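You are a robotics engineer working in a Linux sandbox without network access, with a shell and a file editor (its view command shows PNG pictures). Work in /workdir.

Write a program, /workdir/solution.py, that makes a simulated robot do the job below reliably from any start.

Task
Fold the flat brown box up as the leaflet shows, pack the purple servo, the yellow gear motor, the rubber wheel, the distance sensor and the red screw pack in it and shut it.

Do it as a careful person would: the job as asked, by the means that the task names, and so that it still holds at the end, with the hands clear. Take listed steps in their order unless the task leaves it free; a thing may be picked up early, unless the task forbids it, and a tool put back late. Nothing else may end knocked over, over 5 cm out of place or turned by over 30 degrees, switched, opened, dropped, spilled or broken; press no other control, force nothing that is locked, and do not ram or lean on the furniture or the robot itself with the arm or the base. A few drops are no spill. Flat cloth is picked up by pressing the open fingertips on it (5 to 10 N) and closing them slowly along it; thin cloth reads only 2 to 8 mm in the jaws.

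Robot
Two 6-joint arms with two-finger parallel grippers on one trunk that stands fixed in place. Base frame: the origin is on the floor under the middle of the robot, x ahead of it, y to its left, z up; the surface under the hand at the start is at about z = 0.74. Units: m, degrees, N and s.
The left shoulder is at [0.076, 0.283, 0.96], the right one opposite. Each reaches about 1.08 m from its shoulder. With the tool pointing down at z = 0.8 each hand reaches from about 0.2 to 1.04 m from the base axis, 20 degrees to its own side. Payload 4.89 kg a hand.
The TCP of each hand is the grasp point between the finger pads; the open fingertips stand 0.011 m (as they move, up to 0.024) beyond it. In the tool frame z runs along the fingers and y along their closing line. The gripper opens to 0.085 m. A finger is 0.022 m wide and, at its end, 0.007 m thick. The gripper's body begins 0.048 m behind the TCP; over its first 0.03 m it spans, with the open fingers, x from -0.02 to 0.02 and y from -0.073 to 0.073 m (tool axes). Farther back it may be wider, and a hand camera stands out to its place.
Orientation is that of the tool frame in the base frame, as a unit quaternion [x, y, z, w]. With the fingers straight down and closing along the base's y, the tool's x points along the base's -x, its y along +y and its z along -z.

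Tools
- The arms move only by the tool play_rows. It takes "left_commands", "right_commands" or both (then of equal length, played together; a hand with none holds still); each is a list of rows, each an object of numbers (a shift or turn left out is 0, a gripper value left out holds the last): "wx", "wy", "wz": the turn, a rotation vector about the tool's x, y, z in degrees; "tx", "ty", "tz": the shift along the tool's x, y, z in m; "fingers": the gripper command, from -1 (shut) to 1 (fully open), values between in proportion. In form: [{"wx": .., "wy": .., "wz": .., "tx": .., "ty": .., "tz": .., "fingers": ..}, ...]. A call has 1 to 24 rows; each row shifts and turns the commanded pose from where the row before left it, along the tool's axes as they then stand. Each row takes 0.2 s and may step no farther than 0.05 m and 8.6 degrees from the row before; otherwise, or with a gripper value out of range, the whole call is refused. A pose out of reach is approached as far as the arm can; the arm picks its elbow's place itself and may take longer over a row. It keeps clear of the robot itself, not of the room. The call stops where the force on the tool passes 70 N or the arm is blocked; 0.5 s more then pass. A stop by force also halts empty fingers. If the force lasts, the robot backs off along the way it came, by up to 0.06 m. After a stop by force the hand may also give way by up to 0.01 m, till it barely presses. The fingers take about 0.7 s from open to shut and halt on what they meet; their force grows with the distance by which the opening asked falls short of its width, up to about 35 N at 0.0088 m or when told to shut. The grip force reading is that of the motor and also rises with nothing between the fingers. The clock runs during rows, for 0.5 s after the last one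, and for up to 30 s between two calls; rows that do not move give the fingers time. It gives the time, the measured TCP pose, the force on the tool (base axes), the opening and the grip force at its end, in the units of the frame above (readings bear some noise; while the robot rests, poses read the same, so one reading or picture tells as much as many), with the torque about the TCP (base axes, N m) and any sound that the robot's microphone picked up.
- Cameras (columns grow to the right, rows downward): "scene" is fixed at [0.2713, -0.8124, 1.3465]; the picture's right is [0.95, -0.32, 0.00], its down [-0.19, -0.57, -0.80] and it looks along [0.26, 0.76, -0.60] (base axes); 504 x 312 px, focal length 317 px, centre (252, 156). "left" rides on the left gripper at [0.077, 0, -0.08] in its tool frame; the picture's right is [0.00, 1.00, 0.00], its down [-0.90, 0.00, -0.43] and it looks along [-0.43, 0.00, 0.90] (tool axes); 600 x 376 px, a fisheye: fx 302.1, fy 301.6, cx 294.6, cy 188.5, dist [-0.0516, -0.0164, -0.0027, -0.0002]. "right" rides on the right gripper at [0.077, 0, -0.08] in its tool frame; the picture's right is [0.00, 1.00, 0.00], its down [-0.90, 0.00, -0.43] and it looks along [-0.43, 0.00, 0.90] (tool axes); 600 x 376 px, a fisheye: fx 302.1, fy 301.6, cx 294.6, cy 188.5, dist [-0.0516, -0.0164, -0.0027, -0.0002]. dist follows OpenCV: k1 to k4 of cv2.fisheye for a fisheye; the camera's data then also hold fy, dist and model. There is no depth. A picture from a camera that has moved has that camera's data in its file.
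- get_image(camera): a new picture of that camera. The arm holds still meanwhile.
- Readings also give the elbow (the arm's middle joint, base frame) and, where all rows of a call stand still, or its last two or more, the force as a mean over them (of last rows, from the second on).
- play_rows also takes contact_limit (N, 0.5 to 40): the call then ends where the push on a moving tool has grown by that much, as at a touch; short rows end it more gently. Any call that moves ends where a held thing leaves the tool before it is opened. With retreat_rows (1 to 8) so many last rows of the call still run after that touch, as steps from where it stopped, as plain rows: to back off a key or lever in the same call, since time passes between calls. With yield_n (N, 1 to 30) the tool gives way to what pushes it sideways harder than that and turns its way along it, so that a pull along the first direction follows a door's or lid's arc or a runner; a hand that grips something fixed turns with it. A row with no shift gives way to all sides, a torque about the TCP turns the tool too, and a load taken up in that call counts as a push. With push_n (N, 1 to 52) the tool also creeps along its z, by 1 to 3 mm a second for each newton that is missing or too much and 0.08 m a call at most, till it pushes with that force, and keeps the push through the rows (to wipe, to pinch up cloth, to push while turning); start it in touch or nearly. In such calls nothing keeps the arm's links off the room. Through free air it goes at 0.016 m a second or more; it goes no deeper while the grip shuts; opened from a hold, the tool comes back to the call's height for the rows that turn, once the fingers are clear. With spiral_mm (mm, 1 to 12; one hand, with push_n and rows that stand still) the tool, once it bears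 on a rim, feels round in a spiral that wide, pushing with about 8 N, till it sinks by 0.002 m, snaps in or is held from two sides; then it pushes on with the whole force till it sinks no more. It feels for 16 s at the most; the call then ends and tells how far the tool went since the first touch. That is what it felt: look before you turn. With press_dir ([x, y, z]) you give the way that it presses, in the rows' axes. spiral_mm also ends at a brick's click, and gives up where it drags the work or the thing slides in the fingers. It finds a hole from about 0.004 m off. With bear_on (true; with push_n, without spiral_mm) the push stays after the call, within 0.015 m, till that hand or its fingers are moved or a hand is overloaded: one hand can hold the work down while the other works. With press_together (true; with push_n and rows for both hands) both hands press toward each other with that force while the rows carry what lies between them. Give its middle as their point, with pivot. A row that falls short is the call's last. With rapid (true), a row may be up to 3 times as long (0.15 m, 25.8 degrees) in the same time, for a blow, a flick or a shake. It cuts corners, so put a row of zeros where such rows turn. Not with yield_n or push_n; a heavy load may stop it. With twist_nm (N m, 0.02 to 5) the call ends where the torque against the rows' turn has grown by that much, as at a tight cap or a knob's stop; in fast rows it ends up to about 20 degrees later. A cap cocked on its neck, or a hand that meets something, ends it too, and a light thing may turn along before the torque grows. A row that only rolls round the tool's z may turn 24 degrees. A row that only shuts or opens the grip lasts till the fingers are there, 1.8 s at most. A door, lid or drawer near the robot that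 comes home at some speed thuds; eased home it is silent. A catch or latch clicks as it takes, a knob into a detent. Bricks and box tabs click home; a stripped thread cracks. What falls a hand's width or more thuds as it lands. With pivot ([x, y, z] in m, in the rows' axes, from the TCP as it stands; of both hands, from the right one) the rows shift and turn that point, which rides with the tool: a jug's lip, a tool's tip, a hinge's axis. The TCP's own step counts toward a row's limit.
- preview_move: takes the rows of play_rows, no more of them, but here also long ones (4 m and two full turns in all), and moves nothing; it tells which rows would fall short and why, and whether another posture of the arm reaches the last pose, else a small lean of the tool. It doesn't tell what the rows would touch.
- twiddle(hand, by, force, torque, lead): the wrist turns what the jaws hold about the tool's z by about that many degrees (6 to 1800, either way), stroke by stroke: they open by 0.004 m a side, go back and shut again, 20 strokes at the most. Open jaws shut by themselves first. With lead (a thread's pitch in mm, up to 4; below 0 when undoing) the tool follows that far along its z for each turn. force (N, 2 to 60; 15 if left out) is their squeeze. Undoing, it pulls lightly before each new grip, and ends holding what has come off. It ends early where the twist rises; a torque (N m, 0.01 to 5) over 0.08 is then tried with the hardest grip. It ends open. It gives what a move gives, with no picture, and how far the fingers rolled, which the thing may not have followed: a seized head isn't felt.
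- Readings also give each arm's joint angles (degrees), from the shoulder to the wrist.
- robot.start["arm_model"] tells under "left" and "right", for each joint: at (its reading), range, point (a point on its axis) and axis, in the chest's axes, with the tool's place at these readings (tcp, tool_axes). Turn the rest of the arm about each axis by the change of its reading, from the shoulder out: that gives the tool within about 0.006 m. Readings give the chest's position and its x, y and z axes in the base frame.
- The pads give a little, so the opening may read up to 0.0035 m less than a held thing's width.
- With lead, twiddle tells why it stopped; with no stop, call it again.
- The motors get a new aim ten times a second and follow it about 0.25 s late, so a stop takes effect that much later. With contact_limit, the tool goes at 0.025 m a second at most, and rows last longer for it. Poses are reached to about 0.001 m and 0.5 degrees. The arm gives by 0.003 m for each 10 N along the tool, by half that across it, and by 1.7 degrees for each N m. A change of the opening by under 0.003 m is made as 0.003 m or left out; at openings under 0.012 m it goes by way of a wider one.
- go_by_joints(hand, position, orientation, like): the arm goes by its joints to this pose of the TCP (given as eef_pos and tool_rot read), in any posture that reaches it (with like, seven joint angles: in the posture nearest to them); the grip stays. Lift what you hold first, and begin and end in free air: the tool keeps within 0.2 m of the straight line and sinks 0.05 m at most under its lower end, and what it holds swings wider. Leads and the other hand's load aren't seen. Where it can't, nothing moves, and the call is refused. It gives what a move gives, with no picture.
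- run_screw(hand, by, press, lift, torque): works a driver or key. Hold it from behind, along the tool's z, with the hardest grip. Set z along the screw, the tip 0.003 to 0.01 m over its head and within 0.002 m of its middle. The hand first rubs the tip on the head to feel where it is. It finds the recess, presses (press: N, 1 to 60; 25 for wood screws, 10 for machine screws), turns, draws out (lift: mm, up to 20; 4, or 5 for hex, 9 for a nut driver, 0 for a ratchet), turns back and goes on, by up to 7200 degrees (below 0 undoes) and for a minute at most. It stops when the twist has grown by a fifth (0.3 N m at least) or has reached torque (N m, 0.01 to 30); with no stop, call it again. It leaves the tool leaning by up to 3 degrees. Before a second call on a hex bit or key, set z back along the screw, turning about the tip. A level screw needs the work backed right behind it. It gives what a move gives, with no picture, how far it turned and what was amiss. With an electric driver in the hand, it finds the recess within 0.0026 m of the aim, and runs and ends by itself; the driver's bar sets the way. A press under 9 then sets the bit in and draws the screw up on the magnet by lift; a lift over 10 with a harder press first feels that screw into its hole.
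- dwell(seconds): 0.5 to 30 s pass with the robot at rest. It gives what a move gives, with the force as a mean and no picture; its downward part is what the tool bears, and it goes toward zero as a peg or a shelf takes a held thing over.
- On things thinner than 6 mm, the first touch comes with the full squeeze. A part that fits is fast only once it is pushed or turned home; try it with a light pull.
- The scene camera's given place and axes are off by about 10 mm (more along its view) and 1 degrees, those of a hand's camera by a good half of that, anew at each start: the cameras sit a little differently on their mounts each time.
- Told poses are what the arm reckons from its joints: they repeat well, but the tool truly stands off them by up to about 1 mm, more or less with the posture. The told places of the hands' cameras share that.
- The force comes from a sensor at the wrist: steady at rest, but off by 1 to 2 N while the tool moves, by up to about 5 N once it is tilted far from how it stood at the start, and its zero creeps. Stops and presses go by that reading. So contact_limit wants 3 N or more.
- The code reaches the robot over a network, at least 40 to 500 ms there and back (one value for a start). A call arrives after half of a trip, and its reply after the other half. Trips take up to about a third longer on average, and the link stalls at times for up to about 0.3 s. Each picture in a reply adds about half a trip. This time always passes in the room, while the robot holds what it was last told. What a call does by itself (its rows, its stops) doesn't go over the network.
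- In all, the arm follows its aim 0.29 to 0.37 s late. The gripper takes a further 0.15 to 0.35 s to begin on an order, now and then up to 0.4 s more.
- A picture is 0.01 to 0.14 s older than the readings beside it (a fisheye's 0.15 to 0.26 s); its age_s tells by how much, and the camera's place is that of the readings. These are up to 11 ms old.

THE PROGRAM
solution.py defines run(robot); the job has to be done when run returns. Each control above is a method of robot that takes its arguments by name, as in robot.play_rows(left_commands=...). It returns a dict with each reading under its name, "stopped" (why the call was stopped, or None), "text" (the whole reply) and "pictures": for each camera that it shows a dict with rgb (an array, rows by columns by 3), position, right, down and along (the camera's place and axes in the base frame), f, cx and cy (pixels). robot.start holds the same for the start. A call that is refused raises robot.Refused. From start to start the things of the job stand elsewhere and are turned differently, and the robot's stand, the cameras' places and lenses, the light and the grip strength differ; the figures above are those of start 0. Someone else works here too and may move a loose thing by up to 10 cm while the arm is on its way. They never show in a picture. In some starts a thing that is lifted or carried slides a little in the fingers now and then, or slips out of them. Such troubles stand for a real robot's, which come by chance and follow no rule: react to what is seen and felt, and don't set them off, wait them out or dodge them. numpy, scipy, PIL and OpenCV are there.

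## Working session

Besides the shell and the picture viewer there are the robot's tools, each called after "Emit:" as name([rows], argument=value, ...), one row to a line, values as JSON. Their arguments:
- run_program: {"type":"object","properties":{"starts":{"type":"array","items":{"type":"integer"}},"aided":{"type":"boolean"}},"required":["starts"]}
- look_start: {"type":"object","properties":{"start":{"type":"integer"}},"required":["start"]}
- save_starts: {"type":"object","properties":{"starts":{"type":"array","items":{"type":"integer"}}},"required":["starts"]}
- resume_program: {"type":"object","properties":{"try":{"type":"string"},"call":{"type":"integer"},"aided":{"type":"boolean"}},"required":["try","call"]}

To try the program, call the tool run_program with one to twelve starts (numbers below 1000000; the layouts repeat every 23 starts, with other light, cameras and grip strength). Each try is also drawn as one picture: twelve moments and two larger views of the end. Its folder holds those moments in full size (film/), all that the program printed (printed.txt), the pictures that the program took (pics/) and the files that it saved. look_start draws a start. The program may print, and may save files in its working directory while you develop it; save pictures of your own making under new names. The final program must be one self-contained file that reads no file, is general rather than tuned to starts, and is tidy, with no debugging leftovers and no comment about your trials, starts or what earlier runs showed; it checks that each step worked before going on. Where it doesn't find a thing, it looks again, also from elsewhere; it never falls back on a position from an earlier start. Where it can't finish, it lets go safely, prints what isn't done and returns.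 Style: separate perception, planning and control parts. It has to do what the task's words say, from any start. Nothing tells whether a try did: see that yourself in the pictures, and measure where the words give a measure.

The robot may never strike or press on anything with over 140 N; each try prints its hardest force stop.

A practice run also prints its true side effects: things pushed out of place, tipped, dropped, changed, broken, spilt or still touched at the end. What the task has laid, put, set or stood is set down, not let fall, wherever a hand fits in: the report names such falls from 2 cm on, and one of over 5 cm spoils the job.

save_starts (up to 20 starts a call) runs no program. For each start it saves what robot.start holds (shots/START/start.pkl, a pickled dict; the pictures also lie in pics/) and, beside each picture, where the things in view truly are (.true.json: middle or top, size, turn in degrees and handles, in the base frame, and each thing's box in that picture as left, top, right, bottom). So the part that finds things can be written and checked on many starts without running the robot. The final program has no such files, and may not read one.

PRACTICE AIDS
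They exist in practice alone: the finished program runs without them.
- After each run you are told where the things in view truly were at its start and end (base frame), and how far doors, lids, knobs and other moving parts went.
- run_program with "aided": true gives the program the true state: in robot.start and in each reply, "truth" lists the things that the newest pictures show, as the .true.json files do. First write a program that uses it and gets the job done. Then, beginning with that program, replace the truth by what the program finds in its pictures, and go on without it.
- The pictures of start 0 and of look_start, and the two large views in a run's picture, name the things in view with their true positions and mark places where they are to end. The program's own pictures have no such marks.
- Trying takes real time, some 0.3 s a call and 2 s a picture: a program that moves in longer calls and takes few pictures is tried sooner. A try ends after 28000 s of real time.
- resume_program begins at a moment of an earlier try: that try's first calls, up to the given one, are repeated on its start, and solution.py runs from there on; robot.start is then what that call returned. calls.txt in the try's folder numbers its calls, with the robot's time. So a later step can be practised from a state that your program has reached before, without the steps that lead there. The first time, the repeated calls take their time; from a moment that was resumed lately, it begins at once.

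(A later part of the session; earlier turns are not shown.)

```bash
cd /workdir/dev; cat src/s1_geometry.py src/s2_arm.py
```

```text
"""Fold a flat mailer box, pack five parts into it and shut it, with two arms.

All lengths are millimetres, all angles degrees. The box frame has its origin in
the middle of the box's floor on the table: a runs across the box, b toward its
front wall, z up. A hand's pose is that of its closed fingertips.
"""
import functools
import itertools
import math
from collections import namedtuple

import cv2
import numpy as np
from scipy.linalg import block_diag
from scipy.ndimage import gaussian_filter1d
from scipy.spatial.transform import Rotation

# ------------------------------------------------------------------ geometry

X, Y, Z = np.eye(3)
TABLE = 740.0
HANDS = ("left", "right")
Pose = namedtuple("Pose", "p R")
Block = namedtuple("Block", "centre R half")


class Trouble(Exception):
    """A step could not be done."""


def other(hand):
    return "right" if hand == "left" else "left"


def sin(angle):
    return math.sin(math.radians(angle))


def cos(angle):
    return math.cos(math.radians(angle))


def length(v):
    return np.linalg.norm(v, axis=-1)


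def unit(v):
    return v / np.maximum(length(v), 1e-12)[..., None]


def wrap(angle):
    return (angle + 180.0) % 360.0 - 180.0


def turn(axis, angle):
    """The rotation about a unit axis, for one angle or an array of them."""
    x, y, z = axis
    cross, angle = np.array([[0, -z, y], [z, 0, -x], [-y, x, 0]]), np.radians(angle)[..., None, None]
    return np.eye(3) + np.sin(angle) * cross + (1 - np.cos(angle)) * (cross @ cross)


def heading(angle):
    return np.array([cos(angle), sin(angle), 0.0])


def azimuth(v):
    return math.degrees(math.atan2(v[1], v[0]))


def attitude(camera, lean=0.0, toward=0.0):
    """Fingers down, the camera at an azimuth, the wrist leaning toward another one."""
    upright = np.column_stack([heading(camera), heading(camera - 90.0), -Z])
    return turn(heading(toward + 90.0), lean) @ upright


def raised(pose, height):
    """The pose moved straight up to a height, unless it is above that already."""
    return Pose(np.append(pose.p[:2], max(pose.p[2], height)), pose.R)


def distance_to(blocks, points):
    """How far each point is from the nearest block."""
    nearest = np.full(points.shape[:-1], 1e3)
    for block in blocks:
        outside = np.abs((points - block.centre) @ block.R) - block.half
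        nearest = np.minimum(nearest, length(np.maximum(outside, 0)))
    return nearest


class Frame:
    """A level frame: a place on the table and a turn about the vertical."""

    def __init__(self, x, y, angle, height=0.0):
        self.origin = np.array([x, y, TABLE + height])
        self.angle = float(angle)
        self.R = turn(Z, angle)

    def point(self, local):
        return self.origin + np.asarray(local, float) @ self.R.T

    def local(self, point):
        return (point - self.origin) @ self.R

    def pose(self, local):
        return Pose(self.point(local.p), self.R @ local.R)

    def moved(self, a, b, angle, height=0.0):
        x, y, z = self.point((a, b, height))
        return Frame(x, y, self.angle + angle, z - TABLE)

    def apart(self, frame, radius):
        """How far a point at this radius may lie from its twin in another frame."""
        return length(frame.origin - self.origin) + radius * abs(math.radians(wrap(frame.angle - self.angle)))


# ----------------------------------------------------- the box and the parts

CARD = 3.0
Panel = namedtuple("Panel", "parent hinge out outline")
Part = namedtuple("Part", "size period grip width slot")


def die_cut():
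    """The panels of the flat blank, each after the one that it hangs on."""
    def mirrored(half):
        return half + [(-a, b) for a, b in reversed(half)]

    tab = [(64.5, 197.8), (64, 200.7), (33, 200.7), (32, 197.8)]
    panels = {
        "floor": Panel(None, (0, 0), 0, mirrored([(86.5, -86.5), (86.5, 86.5)])),
        "front wall": Panel("floor", (0, 86.5), 90, mirrored([(86.5, 86.5), (86.5, 140)])),
        "wall top": Panel("front wall", (0, 140), 90, mirrored([(83.7, 140), (83.7, 146.3)])),
        "inner wall": Panel("wall top", (0, 146.3), 90, mirrored([(83.7, 146.3), (81, 197.8), *tab])),
        "back wall": Panel("floor", (0, -86.5), 270, mirrored([(86.5, -86.5), (86.5, -139.7)])),
        "lid": Panel("back wall", (0, -139.7), 270, mirrored([(83.2, -139.7), (83.2, -304)])),
        "flap": Panel("lid", (0, -302.7), 270, mirrored([(78, -302.7), (66, -348)])),
    }
    wing = [(82.5, -146.6), (96.6, -151.5), (110, -165), (120.3, -181.4), (127.4, -198), (127.4, -279.6), (82.5, -297)]
    ear = [(91, 83.3), (138, 83.3), (138, 122.5), (128, 143.3), (91, 143.3)]
    side = [(86.5, -83.3), (140, -83.3), (140, 83.3), (86.5, 83.3)]
    for name, s, out in (("far", 1, 0), ("near", -1, 180)):
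        panels[name + " side"] = Panel("floor", (86.5 * s, 0), out, [(a * s, b) for a, b in side])
        panels[name + " wing"] = Panel("lid", (82.5 * s, -238), out, [(a * s, b) for a, b in wing])
        for end, e in (("front", 1), ("back", -1)):
            panels[f"{name} {end} ear"] = Panel(name + " side", (90 * s, 83.3 * e), 90 * e,
                                                [(a * s, b * e) for a, b in ear])
    return panels


PANELS = die_cut()

# Each part's size, the least turn that leaves it looking the same, where along it the jaws take it,
# how wide it is there, and its place in the box.
PARTS = {
    "purple servo": Part((54, 42, 20), 360, -6, 36, (42, -40, 90)),
    "yellow gear motor": Part((65, 36, 19), 360, -4, 22, (46, 32, 90)),
    "rubber wheel": Part((41, 41, 18), 30, 0, 41, (-30, -36, 0)),
    "distance sensor": Part((46, 22, 18), 180, 0, 20, (-3, 13, 90)),
    "red screw pack": Part((52, 34, 18), 180, 0, 34, (-46, 41, 0)),
}


def family(name):
    """A panel and all that hang on it."""
    return [name] + [n for child, panel in PANELS.items() if panel.parent == name for n in family(child)]


@functools.cache
def border(name):
    """Points along a panel's outline, in the middle of the card, and the outline's direction at each."""
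    corners = np.insert(np.array(PANELS[name].outline, float), 2, CARD / 2, axis=1)
    found = []
    for a, b in zip(corners, np.roll(corners, -1, axis=0)):
        count = math.ceil(length(b - a) / 9)
        found += [(a + (k + 0.5) / count * (b - a), unit(b - a)) for k in range(count)]
    return np.array(found)


def rim(name):
    return border(name)[:, 0]


def tangents(name):
    return border(name)[:, 1]


@functools.cache
def spots(name, spacing):
    """Points spread evenly over a panel."""
    polygon = np.float32(PANELS[name].outline)
    low, high = polygon.min(0), polygon.max(0)
    axes = [a + (np.arange(n) + 0.5) / n * (b - a) for a, b, n in zip(low, high, np.round((high - low) / spacing))]
    return np.array([(a, b, CARD / 2) for a, b in itertools.product(*axes)
                     if cv2.pointPolygonTest(polygon, (a, b), False) > 0]).reshape(-1, 3)


class Box:
    """Where the box is and how far each of its creases is folded."""

    def __init__(self, frame, angles=None):
        self.frame = frame
        self.angles = angles or dict.fromkeys(PANELS, 0.0)

    def folded(self, angles):
        return Box(self.frame, {**self.angles, **angles})

    def placed(self):
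        """For each panel, the motion that takes its points from the flat blank to the base frame."""
        poses = {None: Pose(self.frame.origin, self.frame.R)}
        for name, panel in PANELS.items():
            hinge, parent = np.array([*panel.hinge, CARD / 2]), poses[panel.parent]
            fold = turn(heading(panel.out - 90), self.angles[name])
            poses[name] = Pose(parent.p + parent.R @ hinge - parent.R @ fold @ hinge, parent.R @ fold)
        return poses

    def points(self, name, flat):
        """Where points of the flat blank are now; for arrays of angles, a set of points for each."""
        p, R = self.placed[name]
        return p[..., None, :] + np.asarray(flat, float) @ np.swapaxes(R, -1, -2)

    def hinge(self, name):
        """A point on a panel's crease, and the axis that it folds about."""
        panel = PANELS[name]
        return self.points(name, [*panel.hinge, CARD / 2]), self.placed[name].R @ heading(panel.out - 90)

    def contains(self, point):
        return np.abs(self.frame.local(point)[:2]).max() < 75

    def blocks(self, names=PANELS):
        """Those of the panels that stand up from the table."""
        blocks = []
        for name in names:
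            if self.points(name, rim(name))[:, 2].max() > TABLE + 8:
                low, high = rim(name).min(0), rim(name).max(0)
                blocks.append(Block(self.points(name, (low + high) / 2)[0], self.placed[name].R,
                                    (high - low + CARD * Z) / 2))
        return blocks


class Scene:
    """What is known of the things on the table."""

    def __init__(self):
        self.box = None
        self.parts = {}
        self.home = None
        self.table = None
        self.obstacles = []

    def mark_table(self):
        """Notes the blank's place; the table reaches at least as far as the things that lie on it."""
        self.home = self.box.frame
        points = [point for name in PANELS for point in self.box.points(name, rim(name))]
        points += [block.centre for block in self.part_blocks() + self.obstacles]
        self.table = cv2.convexHull(np.float32([point[:2] for point in points]))

    def on_table(self, points):
        return all(cv2.pointPolygonTest(self.table, (x, y), False) >= 0 for x, y, _ in points)

    def part_blocks(self, without=()):
        return [Block(frame.point(PARTS[name].size[2] / 2 * Z), frame.R, np.array(PARTS[name].size) / 2)
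                for name, frame in self.parts.items() if name not in without]

    def move_box(self, box):
        """What lies in the box goes along with it."""
        old = self.box.frame
        for name in filter(self.is_packed, PARTS):
            a, b, height = old.local(self.parts[name].origin)
            self.parts[name] = box.frame.moved(a, b, self.parts[name].angle - old.angle, height)
        self.box = box

    def is_packed(self, name):
        return name in self.parts and self.box.contains(self.parts[name].origin)


# ------------------------------------------------------------------ the arms

TIP = 24.0          # closed fingertips beyond the TCP
MAX_GAP = 85.0
PAD = 11.0          # half a finger's width
NAIL = 6.35         # a fingertip's thickness
KNUCKLE = 13.0      # a finger's thickness above its tip
STAND = (158, 802)  # front and top of the plate that bears both arms

# The robot's body as spheres. Links: how many, radius, and the room that the robot keeps round them.
LINK_SPHERES = {"base": (3, 60, 26), "shoulder": (3, 60, 26), "upper arm": (8, 50, 26), "elbow": (3, 55, 20),
                "forearm": (9, 38, 20), "wrist 1": (4, 40, 20), "wrist 2": (3, 40, 20), "wrist 3": (5, 40, 14)}
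# Hand: tool x, tool y, height above the fingertips, radius, and its share in a jaw's travel.
HAND_SPHERES = np.array(
    [(0, 0, 103, 36, 0), (-33, 0, 130, 24, 0), (50, 0, 125, 18, 0), (80, 16, 120, 19, 0), (80, -16, 120, 19, 0)]
    + [(0, s * y, height, radius, s * share) for s in (1, -1) for y, height, radius, share in
       ((45, 92, 20, 0.2), (28, 70, 19, 0.6), (13, 50, 14, 1), (1, 32, 12, 1), (1, 12, 12, 1))])
LINK_OF = np.array([name for name, (count, _, _) in LINK_SPHERES.items() for _ in range(count)]
                   + ["finger" if height < 60 else "hand" for height in HAND_SPHERES[:, 2]])
RADIUS = np.array([r for count, r, _ in LINK_SPHERES.values() for _ in range(count)] + list(HAND_SPHERES[:, 3]))
PADDED = RADIUS + [LINK_SPHERES[name][2] if name in LINK_SPHERES else 5 for name in LINK_OF]
FINGERS = LINK_OF == "finger"
OUTER = np.isin(LINK_OF, ["wrist 1", "wrist 2", "wrist 3", "hand", "finger"])
OWN_PAIRS = np.nonzero(np.outer(np.isin(LINK_OF, ["base", "shoulder", "upper arm"]), OUTER)
                       | np.outer(LINK_OF == "forearm", LINK_OF == "hand"))


def shortening(gap):
    """How far the fingertips draw back as the jaws open."""
    return 57.0 - math.sqrt(57.0**2 - (gap / 2 - 5.5)**2)


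def hand_body(p, R, gap):
    """The centres of the hand's spheres, for arrays of poses."""
    x, y, height, _, share = HAND_SPHERES.T
    local = np.column_stack([x, y + share * gap / 2, -height - np.abs(share) * shortening(gap)])
    return p[..., None, :] + local @ np.swapaxes(R, -1, -2)


def room_between(first, second):
    """The clearance between each of the first and each of the second postures of the two arms."""
    a, b = (np.float32(centres.reshape(-1, 3) - TABLE * Z) for centres in (first, second))
    squared = np.sum(a * a, 1)[:, None] + np.sum(b * b, 1) - 2 * a @ b.T
    apart = np.sqrt(np.maximum(squared, 0)).reshape(len(first), len(PADDED), len(second), len(PADDED))
    return ((apart - np.float32(PADDED)).min(3) - PADDED[:, None]).min(1)


class Arm:
    """Kinematics of one arm in its elbow-up posture."""

    def __init__(self, model, chest, side):
        point = np.array(model["point"]) * 1000 + chest
        self.side = side
        self.base = point[0]
        self.upper = length(np.cross(point[3] - point[1], model["axis"][1]))
        self.fore = length(point[4] - point[3])
        self.offset = abs((point[5] - point[0]) @ np.array(model["axis"][1]))
        self.wrist = length(np.cross(point[6] - point[5], model["axis"][6]))
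        self.tool = abs((point[5] - chest - np.array(model["tcp"]) * 1000) @ np.array(model["axis"][6])) + TIP
        self.range = np.delete(np.array(model["range"]), 2, axis=0)

    def wrist_axes(self, p, along):
        """The wrist's centre, the shoulder's pan, the level axis of the arm's plane and the axis of wrist 2."""
        centre = p - self.tool * along
        d = centre - self.base
        radius = np.maximum(np.hypot(d[..., 0], d[..., 1]), self.offset + 1)
        pan = np.arctan2(d[..., 1], d[..., 0]) + self.side * np.arcsin(self.offset / radius)
        out = np.stack([np.cos(pan), np.sin(pan), 0 * pan], -1)
        return centre, pan, out, unit(np.cross(along, np.cross(Z, out)))

    def roll(self, p, R):
        w = self.wrist_axes(p, R[..., 2])[3]
        return self.side * np.arctan2(-np.sum(w * R[..., 1], -1), -np.sum(w * R[..., 0], -1))

    def overruns(self, p, R):
        """For sequences of poses: whether the last joint would have to pass its stop between two of them."""
        return (np.abs(np.diff(self.roll(p, R))) > np.pi).any(-1)

    def body(self, p, R, gap):
        """For arrays of poses: the spheres' centres, and how far the arm is from its limits and from itself."""
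        along = R[..., 2]
        centre, pan, out, w = self.wrist_axes(p, along)
        n = -self.side * np.cross(Z, out)
        knee = centre - self.wrist * w
        r, z = np.sum((knee - self.base) * out, -1), (knee - self.base)[..., 2]
        span = np.hypot(r, z)
        bend = np.arccos(np.clip((span**2 - self.upper**2 - self.fore**2) / (2 * self.upper * self.fore), -1, 1))
        lift = np.arctan2(r, z) - np.arctan2(self.fore * np.sin(bend), self.upper + self.fore * np.cos(bend))
        pitch = lift + bend + np.pi / 2 - np.arctan2(np.sum(w * out, -1), w[..., 2])
        swing = np.arccos(np.clip(np.sum(along * n, -1), -1, 1))
        joints = np.degrees(np.stack([-self.side * pan, lift, bend, pitch, swing, self.roll(p, R)], -1))

        base = self.base + 0 * out
        upper = self.upper * (np.sin(lift)[..., None] * out + np.cos(lift)[..., None] * Z)
        elbow, end = base + upper + 7 * n, knee + (7 - self.offset) * n
        rods = [(base - 100 * Z, base + 20 * Z), (base + 38 * n, base + 158 * n),
                (base + 138 * n + 0.12 * upper, base + 138 * n + 0.9 * upper), (elbow + 20 * n, elbow + 140 * n),
                (elbow + 0.1 * (end - elbow), elbow + 0.92 * (end - elbow)), (end - 25 * n, end + 90 * n),
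                (knee - 10 * w, knee + 70 * w), (centre - 20 * along, centre + 115 * along)]
        links = [np.linspace(a, b, count, axis=-2) for (a, b), (count, _, _) in zip(rods, LINK_SPHERES.values())]
        centres = np.concatenate(links + [hand_body(p, R, gap)], -2)

        i, j = OWN_PAIRS
        own = (length(centres[..., i, :] - centres[..., j, :]) - PADDED[i] - PADDED[j]).min(-1)
        travel = np.minimum(joints - self.range[:, 0], self.range[:, 1] - joints).min(-1)
        stand = (length(np.maximum(centres[..., OUTER, ::2] - STAND, 0)) - PADDED[OUTER]).min(-1)
        return centres, np.minimum.reduce([own, stand, 4 * (travel - 3), self.upper + self.fore - span - 5])

    def between(self, start, end):
        """Poses on a straight line, with the last joint turning the way that its range allows."""
        first, last = (math.degrees(self.roll(*pose)) for pose in (start, end))
        count = math.ceil(max(2, abs(last - first) / 16, length(end.p - start.p) / 40))
        poses = []
        for s in np.linspace(0, 1, count + 1)[1:]:
            p, along = start.p + s * (end.p - start.p), unit(start.R[:, 2] + s * (end.R[:, 2] - start.R[:, 2]))
            x = turn(along, -self.side * (first + s * (last - first))) @ -self.wrist_axes(p, along)[3]
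            poses.append(Pose(p, np.column_stack([x, np.cross(along, x), along])))
        return poses
```

```bash
cd /workdir/dev; cat src/s3_perception.py
```

```text
# ------------------------------------------------------ perception: pictures

CAMERAS = ("scene", *HANDS)
# A rig holds how each camera truly sits (shift and turn, in its told axes), and the inverse covariance of that.
Rig = namedtuple("Rig", "mounts certainty")
TOLD_RIG = Rig(np.zeros((3, 6)), np.diag(np.array([7, 7, 14, 0.7, 0.7, 0.7] + 2 * [4, 4, 8, 0.4, 0.4, 0.4])**-2))
FIELD = 59.0        # how far off its axis a lens still sees
CLIPPED = 250       # a channel's value from which it may have run over
POSE_ERROR = 0.7    # how far an arm may stand off its told pose


def between(value, low, high):
    return (value > low) & (value < high)


def dot(a, b):
    return np.sum(a * b, -1)


def sample(image, pixels, interpolation=cv2.INTER_LINEAR):
    """An image's values at an array of pixel positions; zero outside it."""
    flat = np.float32(pixels).reshape(-1, 2)
    grid = np.resize(flat, (len(flat) // 1000 + 1, 1000, 2))
    values = cv2.remap(image, grid, None, interpolation).reshape(-1, *image.shape[2:])
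    return values[:len(flat)].reshape(*pixels.shape[:-1], *image.shape[2:])


def balanced(rgb, clear):
    """The picture with its palest surface made white; clipped pixels say little about the colour cast."""
    seen = rgb[clear] if clear.mean() > 0.1 else rgb.reshape(-1, 3)
    level = np.percentile(seen[:, 2], 94)
    pale = seen[seen[:, 2] >= 0.75 * level]
    cast = np.median(pale[np.argsort(pale[:, 2] * (pale.max(1) < CLIPPED))[-len(seen) // 8:]], axis=0) + 0.1
    scaled = rgb / np.maximum(cast * level / cast[2], 40)
    return np.float32(np.where(rgb < CLIPPED, scaled, scaled.max(-1, keepdims=True)))


def faces(name):
    """A panel's outline on either face of the card."""
    return np.stack([rim(name) - CARD / 2 * Z, rim(name) + CARD / 2 * Z])


class View:
    """One picture with its camera; spheres stand for the robot's body, which hides things in it."""

    def __init__(self, picture, camera, rig, centres, radii):
        self.lens, self.camera = picture, CAMERAS.index(camera)
        self.focal = np.array([picture["f"], picture.get("fy", picture["f"])])
        self.middle = np.array([picture["cx"], picture["cy"]])
        self.mount(rig.mounts)
        self.clear = self.past(centres, radii)
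        self.rgb = balanced(np.float32(picture["rgb"]), self.clear)

    def mount(self, mounts, error=0.0):
        told = np.column_stack([self.lens[axis] for axis in ("right", "down", "along")])
        shift, twist = mounts[self.camera].reshape(2, 3)
        self.eye = np.array(self.lens["position"]) * 1000 + told @ shift + error
        self.axes = told @ cv2.Rodrigues(np.radians(twist))[0]

    def spread(self, angle):
        """How far from the picture's middle, in focal lengths, a ray at an angle to the axis lands."""
        angle = np.minimum(angle, 1.4)
        return angle * np.polyval([*self.lens["dist"][::-1], 1], angle**2) if "dist" in self.lens else np.tan(angle)

    def project(self, points):
        local = (points - self.eye) @ self.axes
        radius = np.maximum(np.hypot(local[..., :1], local[..., 1:2]), 1e-6)
        return self.middle + self.focal * local[..., :2] * self.spread(np.arctan2(radius, local[..., 2:])) / radius

    def rays(self, pixels):
        offset, angles = (pixels - self.middle) / self.focal, np.linspace(0, 1.3, 400)
        angle = np.interp(length(offset), self.spread(angles), angles)[..., None]
        return np.concatenate([unit(offset) * np.sin(angle), np.cos(angle)], -1) @ self.axes.T

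    def grain(self, points):
        """The size of a pixel at each point."""
        return length(points - self.eye) / self.focal[0]

    def past(self, centres, radii):
        """Which pixels look past all spheres."""
        height, width = self.lens["rgb"].shape[:2]
        pixels = np.stack(np.meshgrid(np.arange(1.5, width, 4), np.arange(1.5, height, 4)), -1)
        rays, toward = self.rays(pixels), centres - self.eye
        hidden = (rays @ toward.T > np.sqrt(np.maximum(length(toward)**2 - radii**2, 0))).any(-1)
        hidden |= rays @ self.axes[:, 2] < cos(FIELD)
        return cv2.resize(np.uint8(hidden), (width, height), interpolation=cv2.INTER_NEAREST) == 0

    def evidence(self):
        """1 where the picture shows brown card, -1 where it shows something pale, 0 where it cannot tell."""
        red, green, blue = cv2.split(cv2.GaussianBlur(self.rgb, (0, 0), 0.8))
        warmth, hue = (red - blue) / (red + blue + 0.02), (green - blue) / np.maximum(red - blue, 0.01)
        card = between(warmth, 0.15, 0.6) & between(hue, 0.4, 0.8) & (red > 0.12)
        pale = between(warmth, -0.12, 0.1) & (green > 0.3)
        return (np.float32(card) - pale) * self.clear

    def ridges(self):
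        """How plainly an edge runs through each pixel on card, as a vector at twice the angle of its normal."""
        down, right = np.gradient(cv2.GaussianBlur(np.log(self.rgb[..., 1] + 0.08), (0, 0), 0.7))
        tensor = cv2.GaussianBlur(cv2.merge([right**2 - down**2, 2 * right * down, right**2 + down**2]), (0, 0), 1.3)
        on_card = cv2.dilate(np.uint8(self.evidence > 0), np.ones((5, 5))) * self.clear
        return tensor[..., :2] * (on_card / (tensor[..., 2] + 0.05**2))[..., None]

    def drawing(self, box, names=PANELS):
        """Where the named panels would cover the picture, and where their edges would run."""
        canvas = np.zeros(self.clear.shape, np.uint8)
        polygons = [np.int32(16 * face) for name in names for face in self.project(box.points(name, faces(name)))]
        for polygon in polygons:
            cv2.fillPoly(canvas, [polygon], 1, shift=4)
        return canvas, cv2.polylines(0 * canvas, polygons, True, 1, 4, shift=4)

    def silhouette(self, box):
        """The model's points on the box's silhouette, their panels, and their outward normals in the picture."""
        uncovered, found = 1 - self.drawing(box)[0], []
        for name, side in itertools.product(PANELS, (1, -1)):
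            points = box.points(name, faces(name))
            pixels = self.project(points)
            along = self.project(box.points(name, faces(name)[0] + tangents(name))) - pixels[0]
            normal = unit(along[:, ::-1] * (side, -side))
            outer = np.argmax(dot(pixels, normal), 0), np.arange(len(normal))
            free = sample(uncovered, pixels[outer] + 3 * normal, cv2.INTER_NEAREST) > 0
            found.append((points[outer][free], np.full(free.sum(), name), normal[free]))
        return [np.concatenate(column) for column in zip(*found)]

    def edges(self, box, reach):
        """Those silhouette points that have card meeting the table within reach, with how many pixels off."""
        points, panels, normals = self.silhouette(box)
        steps = np.arange(-32, 32.1, 0.5)
        lines = self.project(points)[:, None] + steps[:, None] * normals[:, None]
        kinds = sample(self.evidence, lines)
        drop = -gaussian_filter1d(sample(self.rgb[..., 0] - self.rgb[..., 2], lines), 1.6, order=1)
        peaks = ((np.abs(steps) < np.minimum(1.5 + reach / self.grain(points), 29)[:, None])
                 & (np.roll(kinds, 5, 1) > 0.5) & (np.roll(kinds, -6, 1) < -0.5)
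                 & (drop >= np.roll(drop, 1, 1)) & (drop > np.roll(drop, -1, 1)))
        rows = np.flatnonzero(peaks.any(1))
        best = np.argmax(np.where(peaks, drop, -1), 1)[rows]
        low, top, high = (drop[rows, best + k] for k in (-1, 0, 1))
        return points[rows], panels[rows], normals[rows], steps[best] + 0.25 * (high - low) / (2 * top - low - high)


# ------------------------------------------------------- perception: the box

# The creases that are searched together, parents first.
CREASES = [("far side",), ("near side",), ("front wall", "wall top"), ("inner wall",), ("back wall", "lid"), ("flap",),
           *((name,) for name in PANELS if name.endswith(("ear", "wing")))]
Fit = namedtuple("Fit", "box rig matched")
WIDE_FIT = (30, 20, 12, 8, 5, 4, 3, 3)


def best_frame(views, maps, points, signs, frame, stages):
    """Searches round a frame, in ever finer stages (reach, step, swing, its step), for points to match the maps."""
    for reach, step, swing, swing_step in stages:
        offsets = np.arange(-reach, reach + 0.1, step)
        shifts = np.array(list(itertools.product(offsets, offsets, [0])))
        found = []
        for angle in np.arange(-swing, swing + 0.1, swing_step):
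            placed = frame.point(points @ turn(Z, angle).T + shifts[:, None])
            score = sum(sample(image, view.project(placed)) @ signs for view, image in zip(views, maps))
            score -= 1e-3 * (length(shifts) + 3 * abs(angle))
            found.append((score.max(), frame.moved(*shifts[np.argmax(score), :2], angle)))
        score, frame = max(found, key=lambda candidate: candidate[0])
    return score, frame


def search_box(box, views, stages, spacing=30):
    points = box.frame.local(np.concatenate([box.points(name, spots(name, spacing)) for name in PANELS]))
    maps = [view.evidence for view in views]
    return Box(best_frame(views, maps, points, np.ones(len(points)), box.frame, stages)[1], box.angles)


def agreement(box, views):
    return sum(np.sum(view.evidence * view.drawing(box)[0]) for view in views)


def fit_box(start, views, rig, reaches, leeway):
    """Fits the box's frame and the rig to the edges seen; creases and the arms' poses may give a little."""
    creases = [name for name, angle in start.angles.items() if abs(angle) > 3]
    spread = np.array([leeway, leeway, leeway / 3] + [3.0] * len(creases) + [POSE_ERROR] * 3 * len(views))
    prior = block_diag(rig.certainty, np.diag(spread**-2))
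    x, box = np.zeros(len(prior)), start
    mounts, shift, folds, errors = np.split(x, [18, 21, 21 + len(creases)])
    for view in views:
        view.mount(rig.mounts)
    for reach in reaches:
        certainty, pull, matched = prior.copy(), -prior @ x, 0
        for k, view in enumerate(views):
            points, panels, normals, miss = view.edges(box, reach)
            slope = dot(view.project(points + np.eye(3)[:, None]) - view.project(points), normals).T

            def torque(pivot):
                return np.radians(np.cross(points - pivot, slope))

            effect = np.zeros((len(points), len(x)))
            effect[:, 6 * view.camera:][:, :6] = -np.hstack([slope @ view.axes, torque(view.eye) @ view.axes])
            effect[:, 18:21] = np.column_stack([slope @ start.frame.R[:, :2], torque(box.frame.origin) @ Z])
            for j, name in enumerate(creases):
                hinge, axis = box.hinge(name)
                effect[:, 21 + j] = torque(hinge) @ axis * np.isin(panels, family(name))
            effect[:, 21 + len(creases) + 3 * k:][:, :3] = -slope
            noise = np.hypot(0.6, 0.6 / view.grain(points))
            weight = 1 / (noise**2 + (miss / max(reach / 4, 1))**2)
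            certainty += effect.T * weight @ effect
            pull += effect.T * weight @ miss
            matched += np.sum(np.abs(miss) < noise)
        x += np.linalg.solve(certainty, pull)
        angles = {name: start.angles[name] + by for name, by in zip(creases, folds)}
        box = Box(start.frame.moved(*shift), {**start.angles, **angles})
        for view, error in zip(views, errors.reshape(-1, 3)):
            view.mount(rig.mounts + mounts.reshape(3, 6), error)
    learnt = Rig(rig.mounts + mounts.reshape(3, 6), np.linalg.inv(np.linalg.inv(certainty)[:18, :18]))
    return Fit(Box(box.frame, start.angles), learnt, matched)


def search_blank(views):
    """The flat blank anywhere on the table; it covers much the same ground either way round, so both are fitted."""
    stages = [(480, 40, 180, 15), (40, 10, 15, 5), (9, 3, 4, 1)]
    frame = search_box(Box(Frame(600, -100, 0)), views, stages).frame
    fits = [fit_box(Box(start), views, TOLD_RIG, WIDE_FIT, 50) for start in (frame, frame.moved(0, -150, 180))]
    return max(fits, key=lambda fit: fit.matched)


def crease_scores(view, box, trials, moving):
    """For each trial, how well the moving panels explain card and edges that the other panels do not."""
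    covered, lines = view.drawing(box, [name for name in PANELS if name not in moving])
    evidence, ridges = view.evidence * (1 - covered), view.ridges * (1 - lines)[..., None]
    score = 0
    for name in moving:
        pixels, ahead = (view.project(trials.points(name, rim(name) + by)) for by in (0, tangents(name)))
        x, y = np.moveaxis(unit(ahead - pixels), -1, 0)
        on_edge = dot(sample(ridges, pixels), np.stack([y * y - x * x, -2 * x * y], -1))
        points = trials.points(name, spots(name, 11))
        facing = np.abs(dot(unit(points - view.eye), trials.placed[name].R[:, None, :, 2]))
        area = facing * np.minimum(11 / view.grain(points), 30)**2
        score += dot(on_edge, np.minimum(length(ahead - pixels), 1))
        score += dot(sample(evidence, view.project(points)), area) / 150
    return score


def fit_creases(box, views, names, likely):
    """Tries all angles of a crease, or of two in a row; those near the likely ones have a head start."""
    ranges = [np.arange(-60 if "ear" in name else 0, 115, 3.0) for name in names]
    for _ in range(2):
        grid = np.array(list(itertools.product(*ranges)))
        score = np.max([lead / (1 + (length(grid - [angles[n] for n in names]) / 8)**2) for lead, angles in likely], 0)
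        score += sum(crease_scores(view, box, box.folded(dict(zip(names, grid.T))), family(names[0])) for view in views)
        best = grid[np.argmax(score)]
        ranges = [angle + np.arange(-7 if angle else 0, 8) for angle in best]
    return box.folded(dict(zip(names, best)))


def track_box(last, views, rig, expected):
    """Fits the box where it was and where it may have been moved to; creases that were worked on are read anew."""
    guess = last.folded(expected)
    moved = search_box(guess, views, [(120, 20, 30, 10), (15, 5, 6, 2)])
    starts = [guess, moved] if agreement(moved, views) > 1.05 * agreement(guess, views) else [guess]
    fits = []
    for box in starts:
        for reaches in ((18, 12, 8, 5), (5, 3)):
            box = fit_box(box, views, rig, reaches, 20).box
            for names in CREASES:
                if set(names) & {name for parent in expected for name in family(parent)}:
                    box = fit_creases(box, views, names, [(5, last.angles), (6, guess.angles)])
        if last.frame.apart(box.frame, 150) < 8:
            box = Box(last.frame, box.angles)
        fit = fit_box(box, views, rig, (8, 4, 3, 3), 4)
        fits.append((agreement(fit.box, views) * (1 if fits else 1.03), fit))
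    return max(fits, key=lambda candidate: candidate[0])[1]


# ------------------------------------- perception: the leaflet and the parts

LEAFLET = Block(np.array([0, -29, 132.5]), turn(X, 63), np.array([210, 148.5, 2]))
# Places on the leaflet's face that lie in its brown drawings, and places between them.
DRAWN = ([(u + by, v) for u, v in ((-149, -93), (-24, -93), (128, -97), (-150, -7), (-50, -2), (-145, 75), (-45, 85),
                                   (50, 87), (148, 87)) for by in (-18, 0, 18)]
         + [(u, v) for u in (-24, 128) for v in (-75, -115)] + [(u, v) for u in (45, 142) for v in (-15, 10)])
PLAIN = [place for us, vs in (((-150, -50, 50, 150), (42, -48, -140)), ((-98, 0, 100), (0, 110)),
                              ((-90, 50, 75, 185), (-70, -120)), ((-200, 200), (-60, 0, 50)), ((-150, 50, 150), (120,)))
         for place in itertools.product(us, vs)]


def slab(*ranges):
    return np.array(list(itertools.product(*ranges)), float)


def drum(x, radius, *heights):
    return np.array([x * X + radius * heading(angle) + z * Z for angle in range(0, 360, 20) for z in heights])


# The shades that a piece of a part can have; a tinted one has the part's own colour.
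OTHER, TINTED, DARK, GREY = range(4)
# Each part's hue, the spread of that, its least saturation and value, the rolls about its length
# that it can come to rest in, and its convex pieces from the lowest up.
Look = namedtuple("Look", "hue spread saturation value rolls pieces")
LOOKS = {
    "purple servo": Look(266, 22, 0.22, 0.1, (0, 90), [
        (TINTED, slab((-20, 20), (-21, 15), (0, 20))), (TINTED, slab((-27, 27), (4, 6.5), (0, 20)))]),
    "yellow gear motor": Look(47, 10, 0.4, 0.2, (0,), [
        (DARK, slab((27, 32.5), (-9, 9), (2, 17))), (OTHER, slab((14, 27), (-10, 10), (2, 17))),
        (TINTED, slab((4, 14), (-9.5, 9.5), (1, 18))), (TINTED, slab((-32.5, 4), (-11, 11), (0, 19)))]),
    "rubber wheel": Look(20, 9, 0.35, 0.36, (0,), [(DARK, drum(0, 20.5, 0, 18)), (TINTED, drum(0, 16, 18))]),
    "distance sensor": Look(226, 16, 0.18, 0.1, (0, 105, 180), [
        (TINTED, slab((-23, 23), (-11, 11), (0, 2))),
        *((GREY, drum(x, 8, 2, 18)) for x in (-13, 13)), *((DARK, drum(x, 6, 18)) for x in (-13, 13))]),
    "red screw pack": Look(0, 13, 0.3, 0.2, (0, 90), [
        (TINTED, slab((-26, 26), (-17, 17), (0, 18))), (OTHER, slab((-20, 20), (-11, 11), (18,)))]),
}


def rolled(name, roll):
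    """A part's pieces as it lies rolled over on the table, and the way that its top faces."""
    R, middle = turn(X, roll), PARTS[name].size[2] / 2 * Z
    pieces = [(kind, (corners - middle) @ R.T) for kind, corners in LOOKS[name].pieces]
    lowest = min(corners[:, 2].min() for _, corners in pieces)
    return [(kind, corners - lowest * Z) for kind, corners in pieces], R @ Z


def search_leaflet(views, blank):
    """The leaflet's board, if its drawings are seen; the blank, of the same brown, is left out."""
    maps = [view.evidence * (1 - view.drawing(blank)[0]) for view in views]
    points = LEAFLET.centre + np.array(DRAWN + PLAIN) @ LEAFLET.R[:, :2].T
    signs = np.concatenate([np.full(len(DRAWN), 0.5 / len(DRAWN)), np.full(len(PLAIN), -0.5 / len(PLAIN))])
    stages = [(500, 20, 180, 10), (20, 5, 10, 2)]
    score, frame = best_frame(views, maps, points, 100 * signs, blank.frame.moved(200, 0, 0), stages)
    return [Block(frame.point(LEAFLET.centre), frame.R @ LEAFLET.R, LEAFLET.half)] if score > 60 else []


def colour_maps(view, look):
    """For each kind of piece, how much each pixel speaks for it (1) or against it (-1); glare falsifies hues."""
    hue, saturation, value = cv2.split(cv2.cvtColor(view.rgb, cv2.COLOR_RGB2HSV))
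    glare = np.clip((np.float32(view.lens["rgb"].max(-1)) - 220) / 25, 0, 1)
    tinted = np.minimum.reduce([3 * (1 - np.abs(wrap(hue - look.hue)) / (look.spread * (1 + glare))),
                                3 * (saturation / look.saturation - 1), (value - look.value) / 0.04])
    dark = np.minimum((0.4 - value) / 0.1, (0.09 - saturation * value) / 0.03)
    return np.clip(cv2.merge([0 * value, tinted, dark, 0.75 - value]), -1, 1) * view.clear[..., None]


class Patch:
    """A part's colour in one picture, round the place on the table that it points to."""

    def __init__(self, view, maps, place):
        self.view, self.place, self.grain = view, place, view.grain(place)
        self.corner = view.project(place) - 60 * self.grain**-1
        self.maps = cv2.warpAffine(maps, np.column_stack([np.eye(2), -self.corner]) * 1.5 * self.grain, (180, 180))
        self.tinted = np.maximum(self.maps[..., TINTED], 0).sum()
        slant = length(place - view.eye) / (view.eye - place)[2]
        self.doubt = self.grain * slant + 20 * np.mean(self.maps[45:-45, 45:-45, TINTED] == 0)

    def likeness(self, pieces, top, frame):
        """How much of the part's drawing is borne out, and how much there is of it."""
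        canvas = np.zeros((180, 180), np.uint8)
        for kind, corners in pieces if frame.local(self.view.eye) @ top > 0 else pieces[::-1]:
            pixels = (self.view.project(frame.point(corners)) - self.corner) * 1.5 * self.grain
            cv2.fillConvexPoly(canvas, cv2.convexHull(np.int32(16 * pixels)), kind, shift=4)
        return np.array([sum(self.maps[..., kind][canvas == kind].sum() for kind in (TINTED, DARK, GREY)),
                         max(np.count_nonzero(canvas), self.tinted, 1)]) / self.grain


def patches(view, look, box):
    """The spots of a part's colour that lie near the box, are of a fitting size and have table or card round them."""
    maps = colour_maps(view, look)
    mask = np.uint8(maps[..., TINTED] > 0.7)
    labels = cv2.connectedComponents(cv2.dilate(mask, np.ones((7, 7))))[1] * mask
    for label in np.flatnonzero(np.bincount(labels.ravel()) > 12)[1:]:
        pixels = np.argwhere(labels == label)[:, ::-1]
        ray = view.rays(pixels.mean(0))
        place = view.eye + ray * (TABLE + 10 - view.eye[2]) / min(ray[2], -0.01)
        area, ground = len(pixels) * view.grain(place)**2, sample(view.evidence, view.project(place + drum(0, 45, -10)))
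        if length(place - box.frame.origin) < 600 and 60 < area < 4000 and np.abs(ground).mean() > 0.25:
            yield Patch(view, maps, place)


def climb(score, frame, steps):
    """Shifts and turns a frame, by ever smaller steps, as long as its score grows."""
    best = score(frame)
    for step in steps:
        while True:
            near = [frame.moved(*(sign * step * axis * (1, 1, 3))) for axis in (X, Y, Z) for sign in (1, -1)]
            scores = [score(candidate) for candidate in near]
            if max(scores) <= best:
                break
            best, frame = max(scores), near[np.argmax(scores)]
    return best, frame


def fit_part(name, roll, group, height):
    """How much of the part's drawing a group of patches bears out at best, and its frame then."""
    pieces, top = rolled(name, roll)
    middle = np.concatenate([corners for kind, corners in pieces if kind == TINTED]).mean(0)[:2]

    def likeness(frame):
        return sum(patch.likeness(pieces, top, frame) for patch in group)

    starts = [Frame(*group[0].place[:2], angle, height).moved(*-middle, 0) for angle in range(0, 360, 45)]
    frame = max((climb(lambda frame: likeness(frame)[0], start, [4, 2, 1, 0.5]) for start in starts),
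                key=lambda end: end[0])[1]
    return np.divide(*likeness(frame)), frame


def search_part(name, views, box):
    """The part's frame, from the places where its colour is seen; None if it looks right at none of them."""
    look, best = LOOKS[name], (0.1, None)
    found = sorted((patch for view in views for patch in patches(view, look, box)), key=lambda patch: patch.doubt)
    while found:
        near = [patch for patch in found if length(patch.place - found[0].place) < 35]
        height = CARD if box.contains(near[0].place) else 0.0
        for roll in look.rolls:
            share, frame = fit_part(name, roll, near[:3], height)
            best = max(best, (share * (0.7 if roll else 1), frame), key=lambda candidate: candidate[0])
            if share > 0.55:
                break
        found = [patch for patch in found if patch not in (near if best[0] > 0.25 else near[:3])]
    return best[1]


# ------------------------------------------- perception: keeping up the scene

BEFORE_OWN_CAMERA = np.concatenate([np.zeros(len(RADIUS) - len(HAND_SPHERES), bool), HAND_SPHERES[:, 2] < 100])


class Eyes:
    """Takes pictures and keeps the scene up to date with them."""

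    def __init__(self, robot, arms, hands, scene):
        self.robot, self.arms, self.hands, self.scene = robot, arms, hands, scene
        self.rig = TOLD_RIG
        self.expected = {}

    def views(self, cameras):
        centres = np.array([self.arms[hand].body(*self.hands.pose(hand), self.hands.gap(hand))[0] for hand in HANDS])
        views = []
        for camera in cameras:
            own = np.array([[hand == camera] for hand in HANDS])
            shown, radii = ~own | BEFORE_OWN_CAMERA, RADIUS + np.where(own, 2, 10)
            picture = self.robot.get_image(camera=camera)["pictures"][camera]
            views.append(View(picture, camera, self.rig, centres[shown], radii[shown]))
        return views

    def find_all(self, views):
        """Looks for the flat blank, the leaflet and the parts; tells whether all were found."""
        fit = search_blank(views)
        return fit.matched >= 150 and self.take_stock(views, fit.box)

    def take_stock(self, views, blank):
        """Learns from the flat blank how the cameras sit; tells whether the other things are found then."""
        self.scene.box, self.rig, _ = fit_box(blank, views, TOLD_RIG, WIDE_FIT, 50)
        self.scene.obstacles = search_leaflet(views, self.scene.box)
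        return self.find_parts(views) == set(PARTS) and bool(self.scene.obstacles)

    def expect(self, angles):
        """Names the creases that are to be read at the next look, with their likely angles."""
        self.expected = angles

    def find_box(self, views):
        """Tells how far the box is from where it was."""
        before = self.scene.box
        box, self.rig, _ = track_box(before, views, self.rig, self.expected)
        self.scene.move_box(box)
        self.expected = {}
        for view in views:
            view.mount(self.rig.mounts)
        return before.frame.apart(self.scene.box.frame, 200)

    def watch_box(self):
        return self.find_box(self.views(CAMERAS))

    def find_parts(self, views):
        """Tells which parts have a known place; those in the box keep theirs while its walls hide them."""
        for name in PARTS:
            frame = search_part(name, views, self.scene.box)
            if frame:
                self.scene.parts[name] = frame
            elif not self.scene.is_packed(name):
                self.scene.parts.pop(name, None)
        return set(self.scene.parts)

    def watch_part(self, name, hand, like):
        """Tells whether a hand's camera sees the part; of turns that look alike, the one nearest a frame's counts."""
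        self.scene.parts.pop(name, None)
        frame, period = search_part(name, self.views([hand]), self.scene.box), PARTS[name].period
        if frame:
            self.scene.parts[name] = frame.moved(0, 0, period * round((like.angle - frame.angle) / period))
        return frame is not None
```

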